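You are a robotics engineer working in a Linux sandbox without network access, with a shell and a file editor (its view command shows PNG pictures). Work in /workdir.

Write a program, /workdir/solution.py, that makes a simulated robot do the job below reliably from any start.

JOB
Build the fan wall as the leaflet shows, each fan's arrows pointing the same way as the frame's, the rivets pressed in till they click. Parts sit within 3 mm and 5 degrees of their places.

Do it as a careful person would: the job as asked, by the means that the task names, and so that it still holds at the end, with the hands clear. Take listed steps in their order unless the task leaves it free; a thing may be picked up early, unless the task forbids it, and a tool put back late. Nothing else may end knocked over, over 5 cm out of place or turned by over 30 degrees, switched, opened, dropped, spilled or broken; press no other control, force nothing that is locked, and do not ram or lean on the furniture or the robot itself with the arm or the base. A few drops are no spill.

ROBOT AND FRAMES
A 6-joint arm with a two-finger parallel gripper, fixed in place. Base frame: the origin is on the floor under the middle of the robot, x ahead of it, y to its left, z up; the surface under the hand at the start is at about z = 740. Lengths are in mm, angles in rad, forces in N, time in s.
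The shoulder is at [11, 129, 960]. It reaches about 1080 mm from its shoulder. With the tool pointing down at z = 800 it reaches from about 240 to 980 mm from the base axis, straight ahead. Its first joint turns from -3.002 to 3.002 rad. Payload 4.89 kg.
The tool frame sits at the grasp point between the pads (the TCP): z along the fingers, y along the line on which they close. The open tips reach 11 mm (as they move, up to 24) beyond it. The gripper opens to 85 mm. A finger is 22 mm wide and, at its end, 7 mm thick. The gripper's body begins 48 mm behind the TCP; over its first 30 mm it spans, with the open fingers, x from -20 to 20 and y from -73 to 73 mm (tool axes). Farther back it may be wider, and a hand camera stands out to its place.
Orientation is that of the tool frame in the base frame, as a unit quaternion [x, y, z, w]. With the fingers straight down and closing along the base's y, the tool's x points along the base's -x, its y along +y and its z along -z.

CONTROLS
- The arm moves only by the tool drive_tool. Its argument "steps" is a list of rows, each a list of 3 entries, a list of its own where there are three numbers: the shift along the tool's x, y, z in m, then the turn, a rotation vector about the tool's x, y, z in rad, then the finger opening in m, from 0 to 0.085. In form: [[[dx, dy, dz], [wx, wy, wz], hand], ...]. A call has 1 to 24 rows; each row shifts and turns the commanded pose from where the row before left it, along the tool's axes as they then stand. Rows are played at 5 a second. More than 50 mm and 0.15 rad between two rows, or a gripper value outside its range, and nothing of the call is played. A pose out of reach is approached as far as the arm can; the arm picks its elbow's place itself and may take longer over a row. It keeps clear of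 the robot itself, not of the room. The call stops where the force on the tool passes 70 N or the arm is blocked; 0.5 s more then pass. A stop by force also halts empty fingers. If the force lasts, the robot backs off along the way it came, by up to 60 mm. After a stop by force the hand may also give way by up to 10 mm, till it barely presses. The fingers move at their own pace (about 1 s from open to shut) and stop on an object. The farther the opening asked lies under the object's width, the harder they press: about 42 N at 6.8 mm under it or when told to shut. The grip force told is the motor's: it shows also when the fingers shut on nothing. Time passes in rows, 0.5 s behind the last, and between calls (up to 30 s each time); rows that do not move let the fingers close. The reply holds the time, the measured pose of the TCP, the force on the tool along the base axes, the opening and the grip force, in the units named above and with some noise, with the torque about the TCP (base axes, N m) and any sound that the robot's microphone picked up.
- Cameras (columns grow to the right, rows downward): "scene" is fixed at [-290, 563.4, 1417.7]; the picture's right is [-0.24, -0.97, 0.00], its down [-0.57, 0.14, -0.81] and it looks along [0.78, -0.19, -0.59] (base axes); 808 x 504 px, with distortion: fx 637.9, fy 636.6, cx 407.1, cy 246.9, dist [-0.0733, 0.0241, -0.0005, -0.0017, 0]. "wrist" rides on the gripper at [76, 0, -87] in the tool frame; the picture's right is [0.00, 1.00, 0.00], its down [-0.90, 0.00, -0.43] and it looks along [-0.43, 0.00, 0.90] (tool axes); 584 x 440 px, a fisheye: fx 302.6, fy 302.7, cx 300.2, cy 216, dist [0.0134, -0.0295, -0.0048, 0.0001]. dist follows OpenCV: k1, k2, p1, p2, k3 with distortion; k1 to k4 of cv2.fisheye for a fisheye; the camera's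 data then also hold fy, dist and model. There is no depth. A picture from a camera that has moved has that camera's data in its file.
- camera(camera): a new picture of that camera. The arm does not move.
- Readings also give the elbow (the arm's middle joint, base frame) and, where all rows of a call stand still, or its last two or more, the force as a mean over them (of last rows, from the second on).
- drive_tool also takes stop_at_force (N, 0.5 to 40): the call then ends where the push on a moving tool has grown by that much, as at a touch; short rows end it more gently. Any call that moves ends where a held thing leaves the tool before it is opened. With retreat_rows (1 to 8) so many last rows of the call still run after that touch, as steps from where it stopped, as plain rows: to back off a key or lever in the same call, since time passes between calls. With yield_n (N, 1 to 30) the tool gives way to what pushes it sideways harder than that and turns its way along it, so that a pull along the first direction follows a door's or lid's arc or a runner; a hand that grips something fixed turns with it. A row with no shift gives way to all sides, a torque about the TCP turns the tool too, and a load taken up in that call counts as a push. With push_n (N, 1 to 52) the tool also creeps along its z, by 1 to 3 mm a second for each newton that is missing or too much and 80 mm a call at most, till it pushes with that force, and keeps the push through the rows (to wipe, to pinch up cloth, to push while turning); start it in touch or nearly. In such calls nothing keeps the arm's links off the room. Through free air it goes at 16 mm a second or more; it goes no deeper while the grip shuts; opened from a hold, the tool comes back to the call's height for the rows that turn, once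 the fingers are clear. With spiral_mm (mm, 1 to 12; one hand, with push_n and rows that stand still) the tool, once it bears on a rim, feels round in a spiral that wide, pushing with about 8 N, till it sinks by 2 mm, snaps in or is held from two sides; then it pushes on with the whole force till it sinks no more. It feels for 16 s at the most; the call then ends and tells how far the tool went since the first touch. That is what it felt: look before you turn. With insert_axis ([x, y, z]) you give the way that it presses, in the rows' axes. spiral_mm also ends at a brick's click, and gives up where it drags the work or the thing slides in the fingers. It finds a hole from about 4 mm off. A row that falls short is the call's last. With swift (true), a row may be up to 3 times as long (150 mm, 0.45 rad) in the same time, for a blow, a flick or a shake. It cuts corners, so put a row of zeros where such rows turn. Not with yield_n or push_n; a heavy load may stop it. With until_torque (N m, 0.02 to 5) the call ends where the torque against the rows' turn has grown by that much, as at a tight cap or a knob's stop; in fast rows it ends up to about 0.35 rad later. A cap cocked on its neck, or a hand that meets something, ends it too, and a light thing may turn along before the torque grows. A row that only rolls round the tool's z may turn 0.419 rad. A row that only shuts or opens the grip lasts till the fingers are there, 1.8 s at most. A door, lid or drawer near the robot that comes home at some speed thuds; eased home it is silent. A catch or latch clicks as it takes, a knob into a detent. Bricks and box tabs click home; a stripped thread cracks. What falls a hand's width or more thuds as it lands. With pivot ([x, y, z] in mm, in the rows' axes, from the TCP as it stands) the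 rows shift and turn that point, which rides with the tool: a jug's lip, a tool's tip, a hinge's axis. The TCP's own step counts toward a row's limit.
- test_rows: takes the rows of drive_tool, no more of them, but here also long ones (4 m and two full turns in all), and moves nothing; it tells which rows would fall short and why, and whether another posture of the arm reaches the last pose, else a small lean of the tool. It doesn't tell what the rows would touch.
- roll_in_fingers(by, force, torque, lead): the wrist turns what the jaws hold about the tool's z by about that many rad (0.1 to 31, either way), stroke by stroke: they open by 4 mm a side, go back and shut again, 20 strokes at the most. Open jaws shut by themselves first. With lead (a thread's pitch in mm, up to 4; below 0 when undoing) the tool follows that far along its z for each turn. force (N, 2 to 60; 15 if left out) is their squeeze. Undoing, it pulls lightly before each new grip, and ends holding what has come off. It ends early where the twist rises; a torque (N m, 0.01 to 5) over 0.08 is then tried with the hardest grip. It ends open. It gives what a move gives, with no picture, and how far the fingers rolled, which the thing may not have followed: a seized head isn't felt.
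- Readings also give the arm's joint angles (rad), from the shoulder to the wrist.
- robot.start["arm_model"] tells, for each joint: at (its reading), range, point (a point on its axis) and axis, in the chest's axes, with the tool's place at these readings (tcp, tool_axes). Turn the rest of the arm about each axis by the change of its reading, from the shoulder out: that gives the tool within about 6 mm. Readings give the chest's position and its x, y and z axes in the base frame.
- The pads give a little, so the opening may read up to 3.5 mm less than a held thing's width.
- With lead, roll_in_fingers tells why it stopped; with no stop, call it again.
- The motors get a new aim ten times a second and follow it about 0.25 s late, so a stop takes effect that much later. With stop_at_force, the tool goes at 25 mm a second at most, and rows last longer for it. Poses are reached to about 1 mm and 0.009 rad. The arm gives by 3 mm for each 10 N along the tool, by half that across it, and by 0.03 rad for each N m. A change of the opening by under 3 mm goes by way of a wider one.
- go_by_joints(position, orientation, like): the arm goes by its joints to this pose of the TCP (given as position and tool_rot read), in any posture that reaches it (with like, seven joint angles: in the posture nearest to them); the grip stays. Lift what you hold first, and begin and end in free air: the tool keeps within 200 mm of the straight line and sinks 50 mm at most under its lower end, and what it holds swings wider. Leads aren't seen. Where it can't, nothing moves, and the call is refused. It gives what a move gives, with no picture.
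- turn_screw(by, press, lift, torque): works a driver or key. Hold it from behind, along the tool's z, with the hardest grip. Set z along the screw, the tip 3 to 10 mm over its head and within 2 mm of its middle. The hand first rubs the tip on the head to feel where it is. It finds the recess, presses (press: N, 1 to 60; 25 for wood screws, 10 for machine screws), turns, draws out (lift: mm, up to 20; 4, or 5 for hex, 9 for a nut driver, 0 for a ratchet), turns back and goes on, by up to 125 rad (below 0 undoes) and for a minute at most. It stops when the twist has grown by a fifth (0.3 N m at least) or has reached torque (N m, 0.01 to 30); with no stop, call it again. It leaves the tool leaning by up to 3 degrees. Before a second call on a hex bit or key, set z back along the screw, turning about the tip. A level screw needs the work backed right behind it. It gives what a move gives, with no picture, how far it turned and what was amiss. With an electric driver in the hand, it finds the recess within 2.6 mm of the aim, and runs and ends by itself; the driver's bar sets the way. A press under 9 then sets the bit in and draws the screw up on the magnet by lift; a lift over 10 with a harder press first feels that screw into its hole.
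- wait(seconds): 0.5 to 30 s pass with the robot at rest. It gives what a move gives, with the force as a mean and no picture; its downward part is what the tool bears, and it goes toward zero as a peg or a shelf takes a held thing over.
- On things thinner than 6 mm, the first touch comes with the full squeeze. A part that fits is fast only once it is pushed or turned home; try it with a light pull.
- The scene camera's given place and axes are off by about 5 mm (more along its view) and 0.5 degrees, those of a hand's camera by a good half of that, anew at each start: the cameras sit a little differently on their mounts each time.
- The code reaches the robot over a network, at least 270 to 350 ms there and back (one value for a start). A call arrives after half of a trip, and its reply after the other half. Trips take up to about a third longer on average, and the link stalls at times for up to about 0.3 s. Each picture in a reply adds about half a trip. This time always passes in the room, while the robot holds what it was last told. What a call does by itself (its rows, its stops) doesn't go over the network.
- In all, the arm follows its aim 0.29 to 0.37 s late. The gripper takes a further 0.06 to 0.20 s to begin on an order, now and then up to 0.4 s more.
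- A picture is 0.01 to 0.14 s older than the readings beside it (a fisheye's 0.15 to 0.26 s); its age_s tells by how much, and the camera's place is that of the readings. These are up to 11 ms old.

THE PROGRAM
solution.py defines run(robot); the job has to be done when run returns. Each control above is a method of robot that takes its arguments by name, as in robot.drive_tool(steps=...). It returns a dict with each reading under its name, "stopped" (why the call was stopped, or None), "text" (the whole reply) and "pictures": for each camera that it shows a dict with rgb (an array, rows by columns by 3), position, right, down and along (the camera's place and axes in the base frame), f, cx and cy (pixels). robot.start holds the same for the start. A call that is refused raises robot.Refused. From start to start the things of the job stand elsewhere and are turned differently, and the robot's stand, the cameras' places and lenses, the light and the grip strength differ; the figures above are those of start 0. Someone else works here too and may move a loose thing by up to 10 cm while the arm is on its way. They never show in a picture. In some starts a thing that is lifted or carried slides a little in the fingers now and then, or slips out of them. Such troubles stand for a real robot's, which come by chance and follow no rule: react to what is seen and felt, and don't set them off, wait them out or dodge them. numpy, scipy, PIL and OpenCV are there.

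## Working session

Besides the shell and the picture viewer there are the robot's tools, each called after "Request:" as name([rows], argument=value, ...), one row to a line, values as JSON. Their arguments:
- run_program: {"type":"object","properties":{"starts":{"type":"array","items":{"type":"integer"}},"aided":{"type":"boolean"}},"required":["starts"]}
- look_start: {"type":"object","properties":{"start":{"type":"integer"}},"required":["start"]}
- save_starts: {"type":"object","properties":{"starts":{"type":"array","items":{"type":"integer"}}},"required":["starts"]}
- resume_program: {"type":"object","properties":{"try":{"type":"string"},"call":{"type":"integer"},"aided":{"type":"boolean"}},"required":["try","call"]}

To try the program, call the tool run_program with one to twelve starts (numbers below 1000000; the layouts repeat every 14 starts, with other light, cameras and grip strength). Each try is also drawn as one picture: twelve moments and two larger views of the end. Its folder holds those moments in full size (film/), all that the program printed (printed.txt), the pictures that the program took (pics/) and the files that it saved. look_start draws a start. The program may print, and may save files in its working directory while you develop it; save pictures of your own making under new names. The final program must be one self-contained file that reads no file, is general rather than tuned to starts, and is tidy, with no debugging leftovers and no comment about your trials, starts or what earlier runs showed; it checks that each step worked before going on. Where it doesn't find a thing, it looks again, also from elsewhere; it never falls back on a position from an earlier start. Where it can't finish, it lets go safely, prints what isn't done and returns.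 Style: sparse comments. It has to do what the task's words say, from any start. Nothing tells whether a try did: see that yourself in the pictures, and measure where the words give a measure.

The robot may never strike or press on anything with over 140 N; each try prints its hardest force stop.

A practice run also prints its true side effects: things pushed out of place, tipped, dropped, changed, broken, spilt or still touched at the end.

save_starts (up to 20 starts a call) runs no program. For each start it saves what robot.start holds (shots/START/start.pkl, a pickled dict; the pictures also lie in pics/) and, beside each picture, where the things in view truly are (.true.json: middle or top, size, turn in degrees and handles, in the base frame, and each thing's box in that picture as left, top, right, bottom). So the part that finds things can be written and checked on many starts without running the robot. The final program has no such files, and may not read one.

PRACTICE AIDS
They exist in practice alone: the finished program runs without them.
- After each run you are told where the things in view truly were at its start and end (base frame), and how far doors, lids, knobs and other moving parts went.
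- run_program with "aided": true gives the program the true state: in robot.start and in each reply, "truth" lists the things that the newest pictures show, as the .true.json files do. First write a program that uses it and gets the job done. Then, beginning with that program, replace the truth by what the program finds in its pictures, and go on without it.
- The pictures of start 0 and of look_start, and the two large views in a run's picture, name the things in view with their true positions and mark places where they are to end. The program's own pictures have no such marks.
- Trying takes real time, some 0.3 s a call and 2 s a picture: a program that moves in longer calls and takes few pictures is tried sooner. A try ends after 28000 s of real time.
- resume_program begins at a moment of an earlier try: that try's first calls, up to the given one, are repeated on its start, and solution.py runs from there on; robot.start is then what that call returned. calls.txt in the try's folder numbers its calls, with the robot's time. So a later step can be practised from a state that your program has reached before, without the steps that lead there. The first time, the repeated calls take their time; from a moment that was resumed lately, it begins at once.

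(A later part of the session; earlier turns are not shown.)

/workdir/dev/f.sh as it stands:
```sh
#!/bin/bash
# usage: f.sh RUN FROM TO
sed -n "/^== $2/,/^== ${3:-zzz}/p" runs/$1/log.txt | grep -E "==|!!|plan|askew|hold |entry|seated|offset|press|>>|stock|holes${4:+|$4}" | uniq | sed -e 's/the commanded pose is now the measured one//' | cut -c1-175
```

View /workdir/runs/029_start219/film.png

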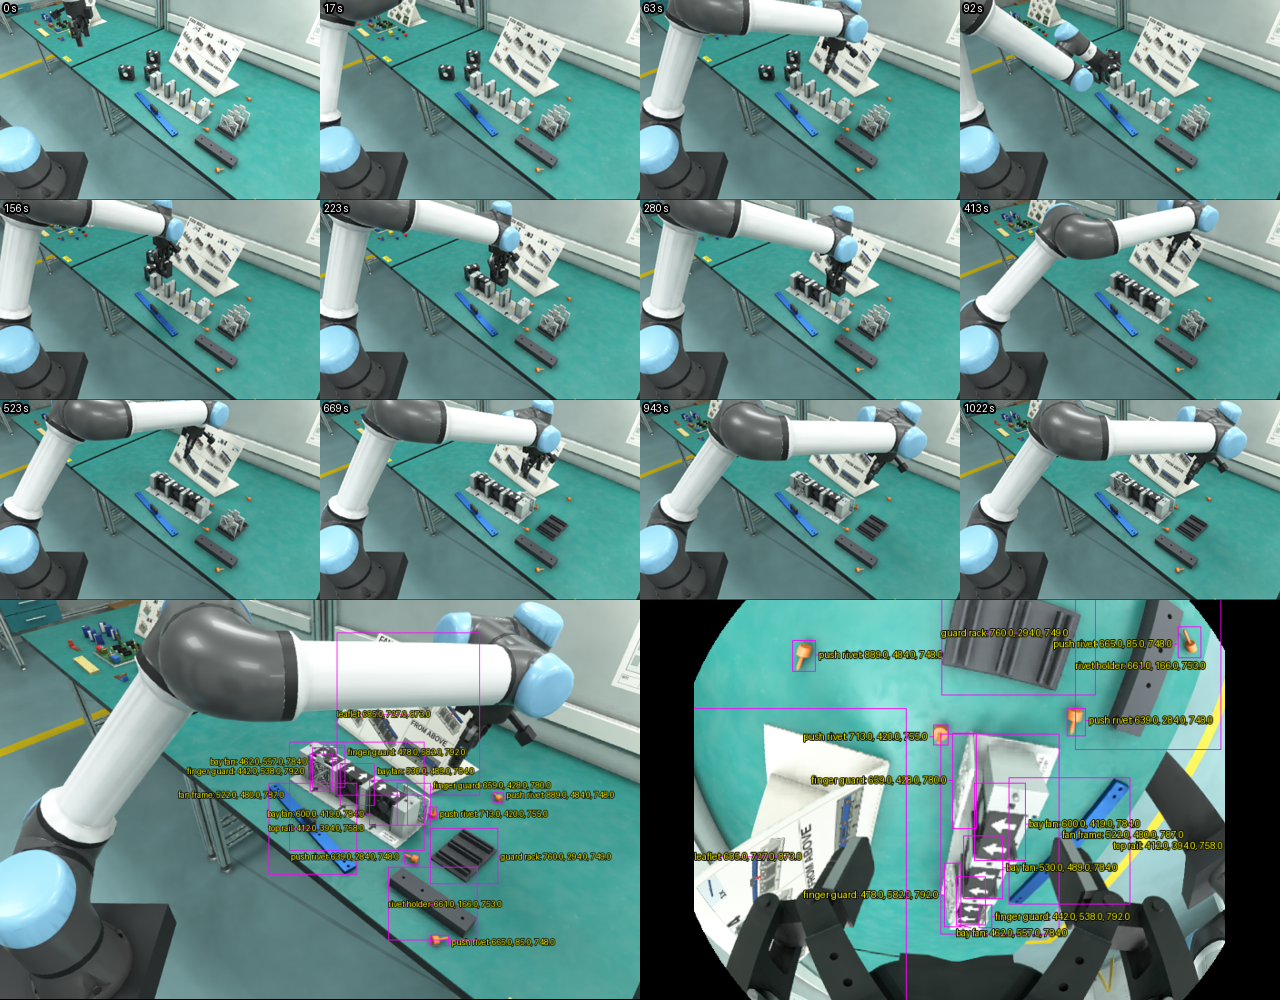

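```bash
cd /workdir; grep -nE "look|DROP|grille" runs/029_start219/log.txt | sed -n 28,75p | cut -c1-120; cat dev/pics.py; cat dev/show.py; cat dev/gcase.py; cat dev/lib.py
```

```text
222:  look 27 t 352.3 w 85.2
226:  look 28 t 359.1 w 85.2
230:  look 29 t 365.1 w 85.2
234:  look 30 t 371.0 w 85.2
238:  look 31 t 379.2 w 85.2
242:  look 32 t 386.9 w 85.2
245:  grille 3.43 guard(askew 18) q0.68 [483.0, 584.5, 786.3] truth[0.4, -0.3, 0.7] tilt 18 [(26, 1), (31, 0), (42, 1), 
252:  look 33 t 422.1 w 42.7
256:  look 34 t 425.6 w 42.7
267:  DROP guard [-102.1, 50.5, 88.3] 0.0
275:  look 35 t 455.6 w 85.1
279:  look 36 t 462.6 w 85.1
283:  look 37 t 468.7 w 85.1
287:  look 38 t 474.7 w 85.1
291:  look 39 t 482.7 w 85.1
295:  look 40 t 490.6 w 85.1
297:  grille 0.57 guard(askew 139) q0.18 [455.1, 588.2, 791.7] truth[23.4, -7.0, 0.4] tilt 9 [(-176, 1), (-193, 1), (-19
306:  look 41 t 535.3 w 24.6
310:  look 42 t 538.8 w 24.6
320:  DROP guard [192.0, 65.9, 85.5] 0.2
329:  look 43 t 567.5 w 85.2
333:  look 44 t 574.3 w 85.2
337:  look 45 t 580.2 w 85.2
341:  look 46 t 586.2 w 85.2
345:  look 47 t 594.4 w 85.2
349:  look 48 t 602.1 w 85.2
356:  grille 0.44 guard(askew 103) q0.13 [593.3, 382.0, 803.4] truth[67.2, 46.2, -23.4] tilt 90 [(-205, 1), (-205, 1), (
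364:  look 49 t 640.5 w 24.0
368:  look 50 t 643.9 w 24.0
379:  DROP guard [171.7, 78.9, 85.3] 0.0
389:  look 51 t 680.5 w 84.9
393:  look 52 t 687.3 w 84.9
397:  look 53 t 693.3 w 84.9
401:  look 54 t 699.1 w 84.9
405:  look 55 t 707.4 w 84.9
409:  look 56 t 715.1 w 84.9
415:  grille 6.45 guard(askew 89) q0.82 [666.4, 499.8, 743.0] truth[0.1, -0.6, -0.9] tilt 90 [(157, 1), (124, 1), (197, 
425:  look 57 t 754.5 w 42.4
429:  look 58 t 758.1 w 42.4
442:  look 59 t 780.0 w 25.9
459:  look 60 t 810.8 w 38.8
470:  look 61 t 828.6 w 84.7
474:  look 62 t 835.6 w 84.7
478:  look 63 t 841.5 w 84.7
482:  look 64 t 847.5 w 84.7
486:  look 65 t 855.6 w 84.7
490:  look 66 t 863.3 w 84.7
496:  grille 0.65 guard(askew 77) q0.17 [477.7, 579.9, 803.2] truth[0.8, 1.2, -11.1] tilt 9 [(-183, 1), (-165, 1), (-191
exec(open('/workdir/dev/lib.py').read())
d=glob.glob('runs/'+sys.argv[1])[0]
F=[p for p in sorted(glob.glob(d+'/pics/*wrist.png'),key=lambda p:int(p.split('/')[-1].split('_')[0])) if '/000_' not in p]
a,b,step=map(int,sys.argv[2:5]); sc=float(sys.argv[5]); ims=[]
for i in range(a,min(b,len(F)+1),step):
    im=cv2.resize(cv2.imread(F[i-1]),None,fx=sc,fy=sc,interpolation=cv2.INTER_AREA if sc<1 else cv2.INTER_CUBIC); cv2.putText(im,str(i),(3,14),0,.5,(0,255,255),1); ims.append(im)
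mont(ims,min(len(ims),int(3.1/sc)))
print(len(F))
exec(open('/workdir/dev/lib.py').read())
import pickle
SH={s.name:s for s in (FRAME,FAN,GUARD,RAIL,RIVET,RACK,HOLDER,LEAFLET)}
def load(d):
    L=[]; f=open(d+'/looks.pkl','rb')
    while True:
        try: L.append(pickle.load(f))
        except EOFError: break
    F=[p for p in sorted(glob.glob(d+'/pics/*wrist.png'),key=lambda p:int(p.split('/')[-1].split('_')[0])) if '/000_' not in p]
    return L,F
def state(d,n):
    L,F=load(d); l=L[n-1]; m=Mount(); m.fix=l['fix']; v=View(pic(F[n-1]),m,l['w'])
    T=[Thing(SH[x[0]] if isinstance(x[0],str) else RESTS[x[0]].shape,x[1],len(x)>3 and x[3]) for x in l['things']]
    for t,x in zip(T,l['things']): t.slot=x[2] and next(y for y in SLOTS if y.name==x[2])
    return v,T,l
if __name__=='__main__':
    sc=float(sys.argv[1]); ims=[]; d=None; raw=False
    for a in sys.argv[2:]:
        if a=='raw': raw=True; continue
        if not a.isdigit(): d=glob.glob('runs/'+a)[0]; continue
        v,T,l=state(d,int(a)); im=draw(v,[] if raw else T,sc); cv2.putText(im,d[5:]+' '+a,(5,15),0,.5,(0,255,255),1); ims.append(im)
    mont(ims,min(len(ims),int(3.3/sc)))
import sys,pickle
exec(open('/workdir/dev/show.py').read().split("if __name__")[0])
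def wrist(d): return [p for p in sorted(glob.glob(d+'/pics/*wrist.png'),key=lambda p:int(p.split('/')[-1].split('_')[0])) if '/000_' not in p]
def setup(n,ids,guards):
    d='runs/028_start%d'%n; fix,T=pickle.load(open('dev/state_%d.pkl'%n,'rb')); m=Mount(); m.fix=fix
    F=wrist(d); V=[View(pic(F[i-1]),m,85) for i in ids]
    things=[Thing(SH[a],b) for a,b in T if a not in('fan','guard')]; fr=next(t for t in things if t.shape is FRAME)
    fit(V,fr,ON_TABLE,[],windows=(6,4,2,2))
    for s in SLOTS[:3+guards]:
        t=Thing(s.shape,fr.T@s.T); t.slot=s; things.append(t)
    return V,things,fr
import sys,glob,json,time,cv2,numpy as np
for f in sorted(glob.glob('/workdir/src/[a-e]_*.py')): exec(compile(open(f).read(),f,'exec'))
def pic(path):
    c=json.load(open(path.replace('.png','.json'))); c['rgb']=cv2.imread(path)[:,:,::-1].copy(); return c
def draw(view,things,sc=1.5,others=()):
    im=cv2.resize(np.clip(view.rgb,0,255).astype(np.uint8)[:,:,::-1],None,fx=sc,fy=sc,interpolation=cv2.INTER_CUBIC)
    for t in things:
        P,seen,ac,tr,_=find_edges(view,t,boxes_of([o for o in list(things)+list(others) if o is not t],1.5),2)
        if not len(P): continue
        uv=view.project(P); ok=(abs(((seen-uv)*ac).sum(1))<.9)&(tr>0)
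        for u,o in zip(uv,ok): cv2.circle(im,tuple(np.rint(((u+.5)*sc-.5)*8).astype(int).tolist()),6,(0,0,255) if o else (255,0,255),-1,cv2.LINE_AA,3)
    return im
def mont(ims,cols,out='v/a.png'):
    h=max(i.shape[0] for i in ims); w=max(i.shape[1] for i in ims)
    ims=[cv2.copyMakeBorder(i,0,h-i.shape[0],0,w-i.shape[1],0) for i in ims]
    while len(ims)%cols: ims.append(ims[0]*0)
    cv2.imwrite('/workdir/'+out,np.vstack([np.hstack(ims[i:i+cols]) for i in range(0,len(ims),cols)]))
```

```bash
cd /workdir; for r in 217 230 231 232 233; do echo "# $r"; dev/f.sh 029_start$r "guard 1" "" "grille|DROP" | grep -vE "^==|hold |offset|entry \(0, 0\) left -?[0-3]\." | cut -c1-150; done
```

```text
# 217
  plan guard(0) q0.79 [735.0, 418.8, 794.5] truth[0.1, 0.2, -0.5] tilt 0 w 5 cost 0.0 z [0.0, -0.0, -1.0] None
  DROP guard [-95.0, -22.1, 151.0] 0.0
!! forced: the held thing left the tool
  grille 1.30 guard(askew 95) q0.27 [435.3, 685.8, 775.0] truth[6.7, -14.8, 7.0] tilt 31 [(-170, 0), (-136, 1), (-164, 1), (-173, 1)]
  plan guard(askew 95) q0.27 [435.3, 685.8, 775.0] truth[6.7, -14.8, 7.0] tilt 31 w 80 cost 5.7 z [-0.3, -0.3, -0.9] [260.9, 799.4, 742.5]
  confirm guard(askew 95) q0.28 [434.4, 686.2, 775.0] truth[7.6, -15.2, 7.0] tilt 31 moved 1.0 
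!! the guard is not where it was
  grille 0.95 guard(askew 174) q0.16 [444.0, 671.6, 778.7] truth[-1.9, -0.6, 3.4] tilt 31 [(-189, 0), (-239, 1), (-219, 1), (-239, 1)]
  plan guard(askew 5) q0.17 [443.9, 673.0, 795.7] truth[-1.9, -2.0, -13.6] tilt 31 w 5 cost 0.0 z [-0.0, -0.1, -1.0] None
  confirm guard(askew 5) q0.26 [442.6, 673.2, 795.7] truth[-0.5, -2.2, -13.6] tilt 31 moved 1.3 
!! the guard is not where it was
  grille 0.91 guard(askew 156) q0.23 [448.8, 677.8, 781.8] truth[-6.8, -6.9, 0.4] tilt 31 [(-177, 1), (-236, 0), (-214, 0), (-205, 0)]
  plan guard(0) q0.88 [705.2, 385.1, 794.5] truth[-0.2, -0.1, -0.4] tilt 0 w 5 cost 0.0 z [-0.0, -0.0, -1.0] None
  DROP guard [-97.9, -57.0, 151.2] 0.2
!! forced: the held thing left the tool
  confirm guard(askew 156) q0.19 [448.0, 676.7, 781.7] truth[-5.9, -5.7, 0.3] tilt 31 moved 1.4 
  grille 3.79 guard(askew 16) q0.57 [360.1, 622.8, 791.6] truth[-0.1, 0.2, -0.5] tilt 16 [(10, 0), (-56, 1), (54, 1), (-44, 1)]
  askew guard(askew 31) q0.69 [442.0, 671.6, 782.4] truth[0.0, -0.7, -0.3] tilt 31 70
  stock guard(askew 31) q0.69 [442.0, 671.6, 782.4] truth[0.0, -0.7, -0.3] tilt 31 70
  plan guard(askew 16) q0.57 [360.1, 622.8, 791.6] truth[-0.1, 0.2, -0.5] tilt 16 w 26 cost 8.0 z [0.3, 0.3, -0.9] None
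  confirm guard(askew 16) q0.66 [359.8, 622.5, 791.5] truth[0.2, 0.5, -0.4] tilt 16 moved 0.5 
  confirm guard(askew 16) q0.66 [359.9, 622.6, 791.4] truth[0.1, 0.4, -0.3] tilt 16 moved 0.2 
  confirm guard(askew 15) q0.60 [360.0, 622.6, 791.2] truth[0.0, 0.4, -0.1] tilt 16 moved 0.2 
  confirm guard(askew 15) q0.66 [360.1, 622.7, 791.0] truth[-0.1, 0.3, 0.1] tilt 16 moved 0.3 
  DROP guard [-98.0, -35.2, 91.6] 0.1
!! forced: the held thing left the tool
  confirm guard(askew 31) q0.71 [441.8, 671.6, 782.3] truth[0.3, -0.6, -0.3] tilt 31 moved 0.2 
  grille 2.27 guard(askew 10) q0.71 [362.3, 625.2, 792.0] truth[-0.2, 0.8, 0.0] tilt 10 [(59, 0), (19, 1), (128, 1), (3, 1)]
  plan guard(askew 10) q0.71 [362.3, 625.2, 792.0] truth[-0.2, 0.8, 0.0] tilt 10 w 26 cost 8.0 z [0.3, 0.3, -0.9] None
  confirm guard(askew 10) q0.79 [362.1, 625.2, 791.9] truth[-0.0, 0.8, 0.1] tilt 10 moved 0.2 
  confirm guard(askew 10) q0.82 [362.2, 625.3, 791.8] truth[-0.1, 0.7, 0.2] tilt 10 moved 0.2 
  confirm guard(askew 10) q0.77 [362.2, 625.6, 791.7] truth[-0.1, 0.4, 0.4] tilt 10 moved 0.4 
  confirm guard(askew 9) q0.87 [362.4, 625.6, 791.5] truth[-0.3, 0.4, 0.5] tilt 10 moved 0.3 
  DROP guard [-98.3, -30.1, 150.7] 0.0
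!! forced: the held thing left the tool
  confirm guard(askew 31) q0.72 [441.9, 671.5, 782.3] truth[0.2, -0.5, -0.3] tilt 31 moved 0.2 
  grille 6.30 guard(askew 94) q0.84 [327.7, 591.8, 745.6] truth[0.4, 0.2, -0.6] tilt 93 [(172, 1), (127, 1), (234, 1), (119, 1)]
  plan guard(askew 94) q0.84 [327.7, 591.8, 745.6] truth[0.4, 0.2, -0.6] tilt 93 w 26 cost 8.0 z [0.4, 0.4, -0.8] None
  confirm guard(askew 93) q1.00 [327.9, 592.2, 745.5] truth[0.2, -0.2, -0.5] tilt 93 moved 0.5 
  confirm guard(askew 93) q1.00 [327.9, 592.3, 745.5] truth[0.2, -0.3, -0.4] tilt 93 moved 0.1 
  confirm guard(askew 93) q0.89 [328.1, 592.2, 745.3] truth[0.0, -0.2, -0.3] tilt 93 moved 0.2 
  confirm guard(askew 92) q0.95 [328.1, 592.3, 745.2] truth[0.0, -0.3, -0.2] tilt 93 moved 0.1 
  plan guard(askew 31) q0.69 [441.9, 671.5, 782.3] truth[0.1, -0.5, -0.3] tilt 31 w 26 cost 8.0 z [-0.1, -0.1, -1.0] None
  confirm guard(askew 31) q0.82 [442.0, 671.4, 782.3] truth[0.1, -0.4, -0.2] tilt 31 moved 0.1 
  confirm guard(askew 31) q0.75 [442.0, 671.4, 782.2] truth[0.0, -0.4, -0.2] tilt 31 moved 0.1 
  confirm guard(askew 31) q0.75 [442.4, 671.3, 782.2] truth[-0.4, -0.3, -0.2] tilt 31 moved 0.4 
  confirm guard(askew 31) q0.76 [442.2, 671.5, 782.2] truth[-0.2, -0.5, -0.2] tilt 31 moved 0.3 
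  entry (0, 0) left 7.5 short 6 doubt 0.0
  plan guard(0) q0.85 [675.1, 351.9, 794.5] truth[-0.1, 0.1, -0.4] tilt 0 w 5 cost 0.0 z [-0.0, 0.0, -1.0] None
# 230
  plan guard(0) q0.80 [770.1, 299.3, 794.5] truth[0.1, -0.5, -0.5] tilt 0 w 5 cost 0.0 z [-0.0, 0.0, -1.0] None
  DROP guard [-190.1, -1.9, 151.1] 0.0
!! forced: the held thing left the tool
  grille 0.48 guard(askew 4) q0.26 [518.6, 520.3, 840.0] truth[216.5, -249.6, -46.0] tilt 0 [(-34, 1), (-33, 1), (-53, 1), (-26, 1)]
  askew guard(askew 91) q0.64 [825.4, 139.1, 779.9] truth[-0.2, 0.6, 0.1] tilt 90 82
  stock guard(askew 91) q0.64 [825.4, 139.1, 779.9] truth[-0.2, 0.6, 0.1] tilt 90 82
  plan guard(askew 91) q0.64 [825.4, 139.1, 779.9] truth[-0.2, 0.6, 0.1] tilt 90 w 80 cost 5.7 z [0.7, 0.4, -0.6] [829.4, 41.6, 742.5]
  confirm guard(askew 91) q0.87 [826.0, 139.6, 779.9] truth[-0.9, 0.1, 0.1] tilt 90 moved 0.9 
  confirm guard(askew 91) q0.87 [826.1, 139.7, 779.9] truth[-0.9, 0.0, 0.1] tilt 90 moved 0.1 
  confirm guard(askew 91) q0.83 [826.0, 139.8, 779.8] truth[-0.9, -0.1, 0.2] tilt 90 moved 0.2 
  confirm guard(askew 91) q0.84 [826.1, 139.8, 779.7] truth[-1.0, -0.1, 0.3] tilt 90 moved 0.1 
  plan guard(0) q0.85 [735.4, 270.8, 794.5] truth[-0.2, -0.1, -0.4] tilt 0 w 5 cost 0.0 z [0.0, -0.0, -1.0] None
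  DROP guard [-128.1, -31.6, 151.1] 0.0
!! forced: the held thing left the tool
  grille 3.78 guard(askew 20) q0.74 [666.4, 431.6, 790.6] truth[-0.3, 0.1, -0.5] tilt 20 [(194, 1), (76, 1), (88, 0), (78, 1)]
  plan guard(askew 20) q0.74 [666.4, 431.6, 790.6] truth[-0.3, 0.1, -0.5] tilt 20 w 26 cost 8.0 z [-0.2, -0.2, -1.0] None
  confirm guard(askew 20) q0.77 [666.4, 431.0, 790.5] truth[-0.3, 0.7, -0.5] tilt 20 moved 0.6 
  confirm guard(askew 20) q0.69 [666.3, 431.2, 790.5] truth[-0.2, 0.6, -0.5] tilt 20 moved 0.2 
  confirm guard(askew 20) q0.66 [666.8, 430.6, 790.5] truth[-0.7, 1.2, -0.5] tilt 20 moved 0.8 
  confirm guard(askew 20) q0.70 [666.8, 430.5, 790.5] truth[-0.7, 1.2, -0.5] tilt 20 moved 0.0 
  DROP guard [-134.2, -39.8, 100.5] 0.2
!! forced: the held thing left the tool
  grille 2.01 guard(askew 10) q0.71 [661.4, 426.3, 792.3] truth[-0.3, -0.5, -0.2] tilt 10 [(23, 1), (118, 1), (27, 1), (78, 0)]
  plan guard(askew 10) q0.71 [661.4, 426.3, 792.3] truth[-0.3, -0.5, -0.2] tilt 10 w 26 cost 8.0 z [-0.3, -0.3, -0.9] None
  confirm guard(askew 10) q0.79 [661.5, 425.6, 792.3] truth[-0.4, 0.2, -0.2] tilt 10 moved 0.7 
  confirm guard(askew 10) q0.79 [661.5, 425.6, 792.2] truth[-0.4, 0.2, -0.2] tilt 10 moved 0.0 
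  confirm guard(askew 10) q0.80 [661.4, 425.9, 792.2] truth[-0.3, -0.1, -0.1] tilt 10 moved 0.3 
  confirm guard(askew 10) q0.77 [661.6, 425.6, 792.1] truth[-0.5, 0.2, -0.0] tilt 10 moved 0.3 
  DROP guard [-134.7, -31.3, 128.4] 0.0
!! forced: the held thing left the tool
  grille 1.91 guard(askew 6) q0.76 [660.4, 423.7, 792.4] truth[-0.2, 0.1, -0.3] tilt 6 [(133, 1), (27, 1), (88, 0), (24, 1)]
  plan guard(askew 6) q0.76 [660.4, 423.7, 792.4] truth[-0.2, 0.1, -0.3] tilt 6 w 5 cost 1.0 z [0.2, -0.1, -1.0] None
  confirm guard(askew 6) q0.88 [660.5, 422.9, 792.3] truth[-0.4, 0.9, -0.3] tilt 6 moved 0.9 
  confirm guard(askew 6) q0.78 [660.7, 422.9, 792.3] truth[-0.6, 0.9, -0.2] tilt 6 moved 0.2 
  confirm guard(askew 6) q0.77 [661.2, 422.7, 792.3] truth[-1.1, 1.0, -0.2] tilt 6 moved 0.6 
  confirm guard(askew 6) q0.73 [661.1, 422.8, 792.2] truth[-0.9, 1.0, -0.2] tilt 6 moved 0.2 
  plan guard(0) q0.74 [701.0, 242.7, 794.4] truth[-0.8, 0.1, -0.4] tilt 0 w 5 cost 0.0 z [0.0, -0.0, -1.0] None
  plan guard(90) q0.64 [822.1, 45.9, 742.5] truth[2.1, 2.9, -0.5] tilt 90 w 26 cost 8.0 z [0.6, -0.4, -0.7] None
  entry (0, 0) left 11.1 short 12 doubt 0.0
# 231
  plan guard(0) q0.90 [704.6, 384.4, 794.5] truth[-0.4, -0.2, -0.4] tilt 0 w 5 cost 0.0 z [-0.0, 0.0, -1.0] None
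  DROP guard [168.2, 31.5, 151.1] 0.0
!! forced: the held thing left the tool
  grille 4.15 guard(askew 90) q0.77 [662.7, 383.3, 783.3] truth[0.6, -0.2, -0.3] tilt 90 [(161, 1), (76, 1), (87, 1), (122, 1)]
  askew guard(askew 6) q0.78 [671.5, 347.3, 793.7] truth[-0.2, -0.2, 0.3] tilt 6 163
  stock guard(askew 6) q0.78 [671.5, 347.3, 793.7] truth[-0.2, -0.2, 0.3] tilt 6 163
  plan guard(askew 6) q0.78 [671.5, 347.3, 793.7] truth[-0.2, -0.2, 0.3] tilt 6 w 5 cost 0.0 z [0.1, 0.1, -1.0] None
  confirm guard(askew 6) q0.85 [671.4, 347.2, 793.7] truth[-0.1, -0.1, 0.3] tilt 6 moved 0.2 
  confirm guard(askew 6) q0.85 [671.4, 347.1, 793.7] truth[-0.1, -0.0, 0.3] tilt 6 moved 0.0 
  confirm guard(askew 6) q0.93 [671.7, 347.3, 793.7] truth[-0.3, -0.2, 0.3] tilt 6 moved 0.3 
  confirm guard(askew 6) q0.91 [671.6, 347.3, 793.7] truth[-0.3, -0.1, 0.3] tilt 6 moved 0.1 
!! no clear way
  plan guard(askew 6) q0.78 [671.6, 347.3, 793.7] truth[-0.3, -0.1, 0.3] tilt 6 w 5 cost 0.0 z [0.1, 0.1, -1.0] None
  confirm guard(askew 6) q0.82 [671.3, 347.8, 793.7] truth[-0.0, 0.3, 0.3] tilt 6 moved 0.6 
  confirm guard(askew 6) q0.82 [671.3, 347.9, 793.7] truth[0.0, 0.3, 0.3] tilt 6 moved 0.1 
  confirm guard(askew 6) q0.92 [671.2, 347.7, 793.7] truth[0.1, 0.4, 0.3] tilt 6 moved 0.2 
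  confirm guard(askew 6) q0.88 [671.2, 347.9, 793.7] truth[0.1, 0.2, 0.3] tilt 6 moved 0.2 
!! no clear way
  plan guard(askew 6) q0.78 [671.2, 347.9, 793.7] truth[0.1, 0.2, 0.3] tilt 6 w 5 cost 0.0 z [0.1, 0.1, -1.0] None
  confirm guard(askew 6) q0.92 [670.5, 348.0, 793.7] truth[-0.2, 0.1, 0.3] tilt 6 moved 0.7 
  confirm guard(askew 6) q0.92 [670.5, 348.1, 793.7] truth[-0.2, 0.0, 0.3] tilt 6 moved 0.1 
  confirm guard(askew 6) q0.85 [670.4, 348.4, 793.7] truth[-0.1, -0.3, 0.3] tilt 6 moved 0.3 
  confirm guard(askew 6) q0.80 [670.5, 348.1, 793.6] truth[-0.2, -0.0, 0.4] tilt 6 moved 0.3 
  DROP guard [-97.8, -35.8, 151.0] 0.0
!! forced: the held thing left the tool
  grille 3.59 guard(askew 19) q0.66 [358.0, 621.2, 790.9] truth[0.3, -0.1, -0.9] tilt 20 [(-42, 1), (11, 0), (-44, 1), (113, 1)]
  plan guard(askew 19) q0.66 [358.0, 621.2, 790.9] truth[0.3, -0.1, -0.9] tilt 20 w 26 cost 8.0 z [0.2, 0.2, -0.9] None
  confirm guard(askew 19) q0.82 [357.8, 620.8, 790.8] truth[0.5, 0.3, -0.8] tilt 20 moved 0.4 
  confirm guard(askew 19) q0.75 [358.0, 621.0, 790.7] truth[0.3, 0.1, -0.7] tilt 20 moved 0.3 
  confirm guard(askew 18) q0.77 [357.4, 620.7, 790.5] truth[0.9, 0.4, -0.5] tilt 20 moved 0.7 
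  confirm guard(askew 18) q0.77 [357.7, 621.0, 790.3] truth[0.6, 0.1, -0.2] tilt 20 moved 0.5 
  DROP guard [-98.7, -36.7, 149.3] 0.1
!! forced: the held thing left the tool
  grille 6.38 guard(askew 93) q0.84 [326.3, 585.2, 745.4] truth[-0.0, -0.1, -0.4] tilt 93 [(182, 1), (124, 1), (238, 1), (130, 1)]
  plan guard(askew 93) q0.84 [326.3, 585.2, 745.4] truth[-0.0, -0.1, -0.4] tilt 93 w 26 cost 8.0 z [0.5, 0.4, -0.8] None
  confirm guard(askew 93) q1.00 [326.2, 585.3, 745.3] truth[0.1, -0.1, -0.2] tilt 93 moved 0.2 
  confirm guard(askew 93) q1.00 [326.2, 585.3, 745.3] truth[0.1, -0.1, -0.2] tilt 93 moved 0.1 
  confirm guard(askew 93) q0.86 [326.1, 585.5, 745.2] truth[0.2, -0.4, -0.1] tilt 93 moved 0.3 
  confirm guard(askew 93) q0.92 [326.1, 585.4, 745.2] truth[0.2, -0.3, -0.0] tilt 93 moved 0.1 
   >> ['stopped in row 8: the held thing left the tool; ']
!! stopped in row 8: the held thing left the tool; 
  grille 6.33 guard(askew 93) q0.80 [324.5, 580.5, 745.4] truth[0.8, 0.6, -0.3] tilt 93 [(112, 1), (135, 1), (134, 1), (248, 1)]
  plan guard(askew 93) q0.80 [324.5, 580.5, 745.4] truth[0.8, 0.6, -0.3] tilt 93 w 26 cost 8.0 z [0.5, 0.4, -0.8] None
  confirm guard(askew 93) q0.95 [324.3, 580.9, 745.3] truth[0.9, 0.3, -0.3] tilt 93 moved 0.4 
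  confirm guard(askew 93) q0.98 [324.3, 580.9, 745.3] truth[0.9, 0.3, -0.2] tilt 93 moved 0.1 
  confirm guard(askew 93) q0.96 [324.3, 580.6, 745.1] truth[0.9, 0.6, -0.1] tilt 93 moved 0.3 
  confirm guard(askew 92) q0.96 [324.4, 580.7, 745.0] truth[0.9, 0.4, 0.1] tilt 93 moved 0.2 
  plan guard(askew 90) q0.77 [662.7, 383.3, 783.3] truth[-29.4, -37.1, -28.2] tilt 90 w 80 cost 5.7 z [-0.3, -0.3, -0.9] [476.3, 359.0, 742.5]
  confirm guard(askew 90) q0.13 [663.0, 382.6, 783.3] truth[-29.7, -36.3, -28.2] tilt 90 moved 0.8 
!! the guard is not where it was
  grille 5.69 guard(askew 90) q0.79 [632.9, 345.9, 754.7] truth[0.4, 0.4, 0.3] tilt 90 [(216, 1), (127, 1), (124, 1), (136, 1)]
  stock rivet(90) q0.85 [528.2, 382.8, 748.5] truth[0.1, 0.4, 0.6] tilt 90 167
  plan guard(askew 90) q0.79 [632.9, 345.9, 754.7] truth[0.4, 0.4, 0.3] tilt 90 w 26 cost 8.0 z [-0.2, 0.6, -0.8] None
  confirm guard(askew 90) q1.00 [632.8, 345.8, 754.7] truth[0.5, 0.4, 0.4] tilt 90 moved 0.1 
  confirm guard(askew 90) q1.00 [632.8, 345.8, 754.6] truth[0.5, 0.4, 0.4] tilt 90 moved 0.0 
  confirm guard(askew 90) q0.96 [632.9, 345.7, 754.5] truth[0.3, 0.5, 0.5] tilt 90 moved 0.2 
  confirm guard(askew 90) q0.98 [632.9, 345.8, 754.4] truth[0.4, 0.4, 0.6] tilt 90 moved 0.2 
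  DROP guard [172.8, -65.8, 92.6] 0.0
!! forced: the held thing left the tool
  grille 6.22 guard(askew 90) q0.81 [635.9, 346.8, 755.4] truth[-0.6, 0.4, -0.4] tilt 90 [(130, 1), (122, 1), (105, 1), (230, 1)]
  plan guard(askew 90) q0.81 [635.9, 346.8, 755.4] truth[-0.6, 0.4, -0.4] tilt 90 w 26 cost 8.0 z [-0.2, 0.6, -0.8] None
  confirm guard(askew 90) q1.00 [635.6, 346.6, 755.4] truth[-0.4, 0.6, -0.4] tilt 90 moved 0.3 
  confirm guard(askew 90) q1.00 [635.6, 346.6, 755.3] truth[-0.4, 0.6, -0.3] tilt 90 moved 0.1 
  confirm guard(askew 90) q1.00 [635.8, 346.2, 755.2] truth[-0.6, 0.9, -0.2] tilt 90 moved 0.5 
  confirm guard(askew 90) q1.00 [635.8, 346.5, 755.0] truth[-0.5, 0.7, -0.0] tilt 90 moved 0.4 
  plan guard(0) q0.77 [734.5, 417.7, 794.4] truth[-0.2, 0.5, -0.3] tilt 0 w 5 cost 0.0 z [0.0, -0.0, -1.0] None
# 232
  plan guard(0) q0.85 [696.5, 303.5, 794.5] truth[0.8, -0.0, -0.5] tilt 0 w 5 cost 0.0 z [0.0, 0.0, -1.0] None
  DROP guard [58.6, 76.5, 79.1] 0.0
!! forced: the held thing left the tool
  grille 6.43 guard(askew 84) q0.81 [553.4, 501.5, 747.8] truth[-0.1, -0.0, 0.2] tilt 84 [(99, 1), (216, 1), (108, 1), (155, 1)]
  plan guard(askew 84) q0.81 [553.4, 501.5, 747.8] truth[-0.1, -0.0, 0.2] tilt 84 w 80 cost 3.0 z [-0.2, -0.1, -1.0] [217.0, 705.9, 742.5]
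  confirm guard(askew 84) q0.98 [553.2, 501.4, 747.6] truth[0.1, 0.0, 0.3] tilt 84 moved 0.2 
  confirm guard(askew 85) q1.00 [553.3, 501.5, 747.5] truth[-0.0, -0.1, 0.5] tilt 84 moved 0.2 
  confirm guard(askew 85) q1.00 [553.5, 501.2, 747.2] truth[-0.2, 0.2, 0.8] tilt 84 moved 0.4 
  confirm guard(askew 85) q0.97 [553.5, 501.4, 747.0] truth[-0.2, 0.1, 1.0] tilt 84 moved 0.2 
  plan guard(0) q0.83 [689.5, 258.9, 794.5] truth[-0.2, -0.5, -0.5] tilt 0 w 5 cost 0.0 z [0.0, 0.0, -1.0] None
  DROP guard [-58.8, 76.4, 157.0] 0.0
!! forced: the held thing left the tool
  grille 6.21 guard(askew 83) q0.81 [471.9, 594.8, 748.7] truth[0.4, -0.4, 0.2] tilt 82 [(124, 1), (177, 1), (139, 1), (225, 1)]
  plan guard(askew 83) q0.81 [471.9, 594.8, 748.7] truth[0.4, -0.4, 0.2] tilt 82 w 80 cost 3.0 z [-0.1, -0.1, -1.0] [375.5, 739.2, 742.5]
  confirm guard(askew 83) q0.98 [471.9, 594.5, 748.6] truth[0.3, -0.2, 0.4] tilt 82 moved 0.3 
  confirm guard(askew 83) q0.98 [472.0, 594.6, 748.5] truth[0.3, -0.2, 0.5] tilt 82 moved 0.1 
  confirm guard(askew 84) q1.00 [471.9, 594.7, 748.2] truth[0.4, -0.3, 0.8] tilt 82 moved 0.3 
  confirm guard(askew 84) q0.98 [472.0, 594.8, 748.0] truth[0.3, -0.4, 1.0] tilt 82 moved 0.2 
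  plan guard(0) q0.81 [681.7, 214.7, 794.5] truth[0.6, -0.3, -0.5] tilt 0 w 5 cost 0.0 z [0.0, -0.0, -1.0] None
  DROP guard [-97.3, 70.8, 150.3] 0.1
!! forced: the held thing left the tool
  grille 5.64 guard(askew 82) q0.85 [433.4, 638.9, 749.1] truth[-0.1, -0.5, -0.1] tilt 82 [(102, 1), (221, 1), (95, 1), (171, 1)]
  plan guard(askew 82) q0.85 [433.4, 638.9, 749.1] truth[-0.1, -0.5, -0.1] tilt 82 w 80 cost 3.0 z [-0.1, -0.1, -1.0] [127.1, 603.4, 742.5]
  confirm guard(askew 82) q0.98 [433.6, 639.1, 749.0] truth[-0.3, -0.6, 0.0] tilt 82 moved 0.2 
  confirm guard(askew 82) q1.00 [433.5, 639.2, 748.9] truth[-0.3, -0.7, 0.1] tilt 82 moved 0.1 
  confirm guard(askew 83) q0.98 [433.1, 638.8, 748.7] truth[0.2, -0.4, 0.4] tilt 82 moved 0.6 
  confirm guard(askew 83) q0.89 [433.3, 639.0, 748.5] truth[-0.0, -0.5, 0.5] tilt 82 moved 0.3 
  plan guard(90) q0.85 [133.5, 609.0, 742.5] truth[-0.2, 0.5, 45.5] tilt 89 w 26 cost 8.0 z [-0.4, -0.4, -0.8] None
  DROP guard [-97.7, 27.8, 158.3] 0.0
!! forced: the held thing left the tool
  grille 2.15 guard(askew 13) q0.69 [393.2, 595.1, 791.8] truth[0.1, 0.4, 0.3] tilt 13 [(45, 0), (23, 1), (105, 1), (32, 1)]
  plan guard(askew 13) q0.69 [393.2, 595.1, 791.8] truth[0.1, 0.4, 0.3] tilt 13 w 26 cost 8.0 z [-0.3, -0.3, -0.9] None
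  confirm guard(askew 13) q0.80 [393.4, 594.9, 791.7] truth[-0.0, 0.6, 0.3] tilt 13 moved 0.3 
  confirm guard(askew 13) q0.80 [393.4, 594.8, 791.7] truth[-0.1, 0.7, 0.3] tilt 13 moved 0.1 
  confirm guard(askew 13) q0.78 [393.0, 594.8, 791.7] truth[0.3, 0.6, 0.3] tilt 13 moved 0.4 
  confirm guard(askew 13) q0.77 [393.2, 594.8, 791.6] truth[0.1, 0.7, 0.4] tilt 13 moved 0.2 
  plan guard(90) q0.81 [224.5, 708.5, 742.5] truth[-0.2, -0.1, -0.5] tilt 90 w 26 cost 8.0 z [-0.5, -0.3, -0.8] None
  plan guard(90) q0.81 [368.9, 743.1, 742.5] truth[0.5, 0.4, -0.5] tilt 90 w 26 cost 8.0 z [0.7, -0.4, -0.6] None
# 233
  plan guard(0) q0.81 [728.7, 263.5, 794.5] truth[0.3, -0.1, -0.4] tilt 0 w 5 cost 0.0 z [0.0, 0.0, -1.0] None
  DROP guard [117.9, 54.7, 151.1] 0.1
!! forced: the held thing left the tool
  grille 1.51 guard(askew 9) q0.71 [645.3, 418.8, 792.6] truth[-0.3, -0.4, -0.6] tilt 9 [(-6, 1), (110, 1), (4, 1), (36, 0)]
  plan guard(askew 9) q0.71 [645.3, 418.8, 792.6] truth[-0.3, -0.4, -0.6] tilt 9 w 26 cost 8.0 z [-0.3, -0.3, -0.9] None
  confirm guard(askew 9) q0.72 [645.1, 418.9, 792.6] truth[-0.1, -0.6, -0.5] tilt 9 moved 0.3 
  confirm guard(askew 9) q0.71 [645.0, 418.9, 792.5] truth[-0.0, -0.5, -0.5] tilt 9 moved 0.1 
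  confirm guard(askew 9) q0.56 [645.3, 419.2, 792.4] truth[-0.3, -0.9, -0.3] tilt 9 moved 0.5 
  confirm guard(askew 9) q0.70 [644.8, 418.8, 792.2] truth[0.1, -0.4, -0.1] tilt 9 moved 0.7 
  DROP guard [109.9, 49.2, 168.2] 0.0
!! forced: the held thing left the tool
  grille 1.60 guard(askew 4) q0.76 [633.7, 424.3, 793.2] truth[0.3, -0.9, -1.2] tilt 5 [(35, 1), (92, 0), (57, 1), (135, 1)]
  plan guard(askew 4) q0.76 [633.7, 424.3, 793.2] truth[0.3, -0.9, -1.2] tilt 5 w 5 cost 0.0 z [0.1, 0.1, -1.0] None
  confirm guard(askew 4) q0.81 [633.5, 423.5, 793.2] truth[0.5, -0.1, -1.2] tilt 5 moved 0.8 
  confirm guard(askew 4) q0.81 [633.5, 423.5, 793.2] truth[0.5, -0.0, -1.1] tilt 5 moved 0.1 
  confirm guard(askew 4) q0.72 [633.3, 423.0, 793.2] truth[0.7, 0.4, -1.1] tilt 5 moved 0.5 
  confirm guard(askew 4) q0.67 [633.2, 423.2, 793.2] truth[0.8, 0.2, -1.1] tilt 5 moved 0.3 
  DROP guard [54.5, 65.8, 150.8] 0.2
!! forced: the held thing left the tool
  grille 6.07 guard(askew 90) q0.79 [648.0, 507.0, 743.3] truth[-1.0, 0.4, -1.2] tilt 90 [(130, 1), (112, 1), (209, 1), (122, 1)]
  plan guard(0) q0.73 [794.9, 324.3, 794.5] truth[-0.9, 0.1, -0.4] tilt 0 w 5 cost 0.0 z [0.0, -0.0, -1.0] None
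  DROP guard [-98.2, 71.0, 156.6] 0.0
!! forced: the held thing left the tool
  grille 3.01 guard(askew 23) q0.64 [490.0, 584.6, 786.5] truth[-1.1, -0.2, -1.4] tilt 23 [(96, 1), (12, 1), (23, 0), (11, 1)]
  plan guard(askew 23) q0.64 [490.0, 584.6, 786.5] truth[-1.1, -0.2, -1.4] tilt 23 w 26 cost 8.0 z [-0.2, -0.2, -1.0] None
  confirm guard(askew 23) q0.74 [490.7, 584.3, 786.5] truth[-1.8, 0.1, -1.4] tilt 23 moved 0.8 
  confirm guard(askew 22) q0.70 [490.8, 584.2, 786.5] truth[-1.8, 0.1, -1.4] tilt 23 moved 0.1 
  confirm guard(askew 22) q0.57 [490.9, 584.1, 786.5] truth[-1.9, 0.2, -1.4] tilt 23 moved 0.2 
  confirm guard(askew 22) q0.63 [490.9, 584.2, 786.5] truth[-1.9, 0.2, -1.4] tilt 23 moved 0.1 
   >> ['stopped in row 1: the held thing left the tool; ']
!! stopped in row 1: the held thing left the tool; 
  confirm guard(askew 23) q0.69 [488.8, 584.0, 786.2] truth[-0.9, -0.7, -1.1] tilt 23 moved 2.0 
  plan guard(askew 23) q0.64 [488.8, 584.0, 786.2] truth[-0.9, -0.7, -1.1] tilt 23 w 26 cost 8.0 z [-0.3, -0.3, -0.9] None
  confirm guard(askew 23) q0.66 [488.6, 584.3, 786.2] truth[-0.6, -0.9, -1.1] tilt 23 moved 0.4 
  confirm guard(askew 23) q0.66 [488.6, 584.3, 786.2] truth[-0.6, -0.9, -1.1] tilt 23 moved 0.1 
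  confirm guard(askew 23) q0.62 [488.3, 584.7, 786.2] truth[-0.3, -1.3, -1.0] tilt 23 moved 0.5 
  confirm guard(askew 23) q0.64 [488.4, 584.5, 786.1] truth[-0.5, -1.1, -1.0] tilt 23 moved 0.3 
!! the frame had to be looked for
!! the frame had to be looked for
!! the frame had to be looked for
!! the frame had to be looked for
!! the frame had to be looked for
!! the frame had to be looked for
!! the frame had to be looked for
!! the frame had to be looked for
  entry (0, 0) left 6.4 short 6 doubt 2.2
  plan guard(0) q0.89 [761.8, 293.9, 794.5] truth[-0.8, 0.5, -0.4] tilt 0 w 5 cost 0.0 z [0.0, -0.0, -1.0] None
  plan guard(90) q0.78 [648.2, 507.0, 742.5] truth[-1.2, 0.4, -0.4] tilt 90 w 80 cost 3.0 z [-0.2, -0.2, -1.0] [792.5, 440.7, 742.5]
  plan guard(90) q0.78 [795.1, 432.7, 742.5] truth[-0.1, 0.8, 44.6] tilt 90 w 26 cost 8.0 z [-0.2, 0.5, -0.8] None
```

```bash
cd /workdir; python dev/pics.py 029_start219 35 41 1 1.0; cat dev/slips.py | head -30; for r in runs/02[78]_*; do echo -n "$r: "; grep -c "held thing left" $r/calls.txt $r/log.json 2>/dev/null | tr '\n' ' '; echo; done | head -20; ls runs/027_start210
```

```text
78
import glob,re,ast,numpy as np,sys
n=0
for d in sorted(glob.glob('runs/01[5-9]_*')+glob.glob('runs/0[2-9]?_*')):
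    try: L=open(d+'/log.txt').read().split('\n')
    except: continue
    slot=''
    for i,l in enumerate(L):
        if l.startswith('=='): slot=l[3:]
        if slot.startswith(sys.argv[1]) and l.startswith('!!') and ('held thing' in l or 'slipped' in l):
            ats=[np.array(ast.literal_eval(re.search(r'at (\[.*?\])',x).group(1))) for x in L[:i] if ' at [' in x][-2:]
            thud=any('thud' in x for x in L[i-3:i])
            f=next((x for x in L[i:i+90] if x.startswith('  stock '+sys.argv[1][:3]) or x.startswith('==')),'')
            s=''
            if 'stock' in f:
                p=np.array(ast.literal_eval(re.search(r'(\[.*?\])',f).group(1)))
                a,b=ats[0][:2],ats[1][:2]; t=np.clip((p[:2]-a)@(b-a)/((b-a)@(b-a)+1e-9),0,1)
                s='off path %.0f t %.1f %s'%(np.linalg.norm(a+t*(b-a)-p[:2]),t,f.split()[1])
            print(d[5:],slot,'z %.0f>%.0f'%(ats[0][2]-740,ats[1][2]-740),'thud'*thud,s)
runs/027_start210: runs/027_start210/calls.txt:0 
runs/027_start211: runs/027_start211/calls.txt:0 
runs/027_start212: runs/027_start212/calls.txt:0 
runs/027_start213: runs/027_start213/calls.txt:0 
runs/027_start214: runs/027_start214/calls.txt:0 
runs/027_start215: runs/027_start215/calls.txt:0 
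runs/027_start216: runs/027_start216/calls.txt:0 
runs/028_start217: runs/028_start217/calls.txt:0 
runs/028_start218: runs/028_start218/calls.txt:0 
runs/028_start219: runs/028_start219/calls.txt:0 
runs/028_start220: runs/028_start220/calls.txt:0 
runs/028_start221: runs/028_start221/calls.txt:0 
runs/028_start222: runs/028_start222/calls.txt:0 
runs/028_start223: runs/028_start223/calls.txt:0 
calls.txt
film
film.png
pics
printed.txt
solution.py
```

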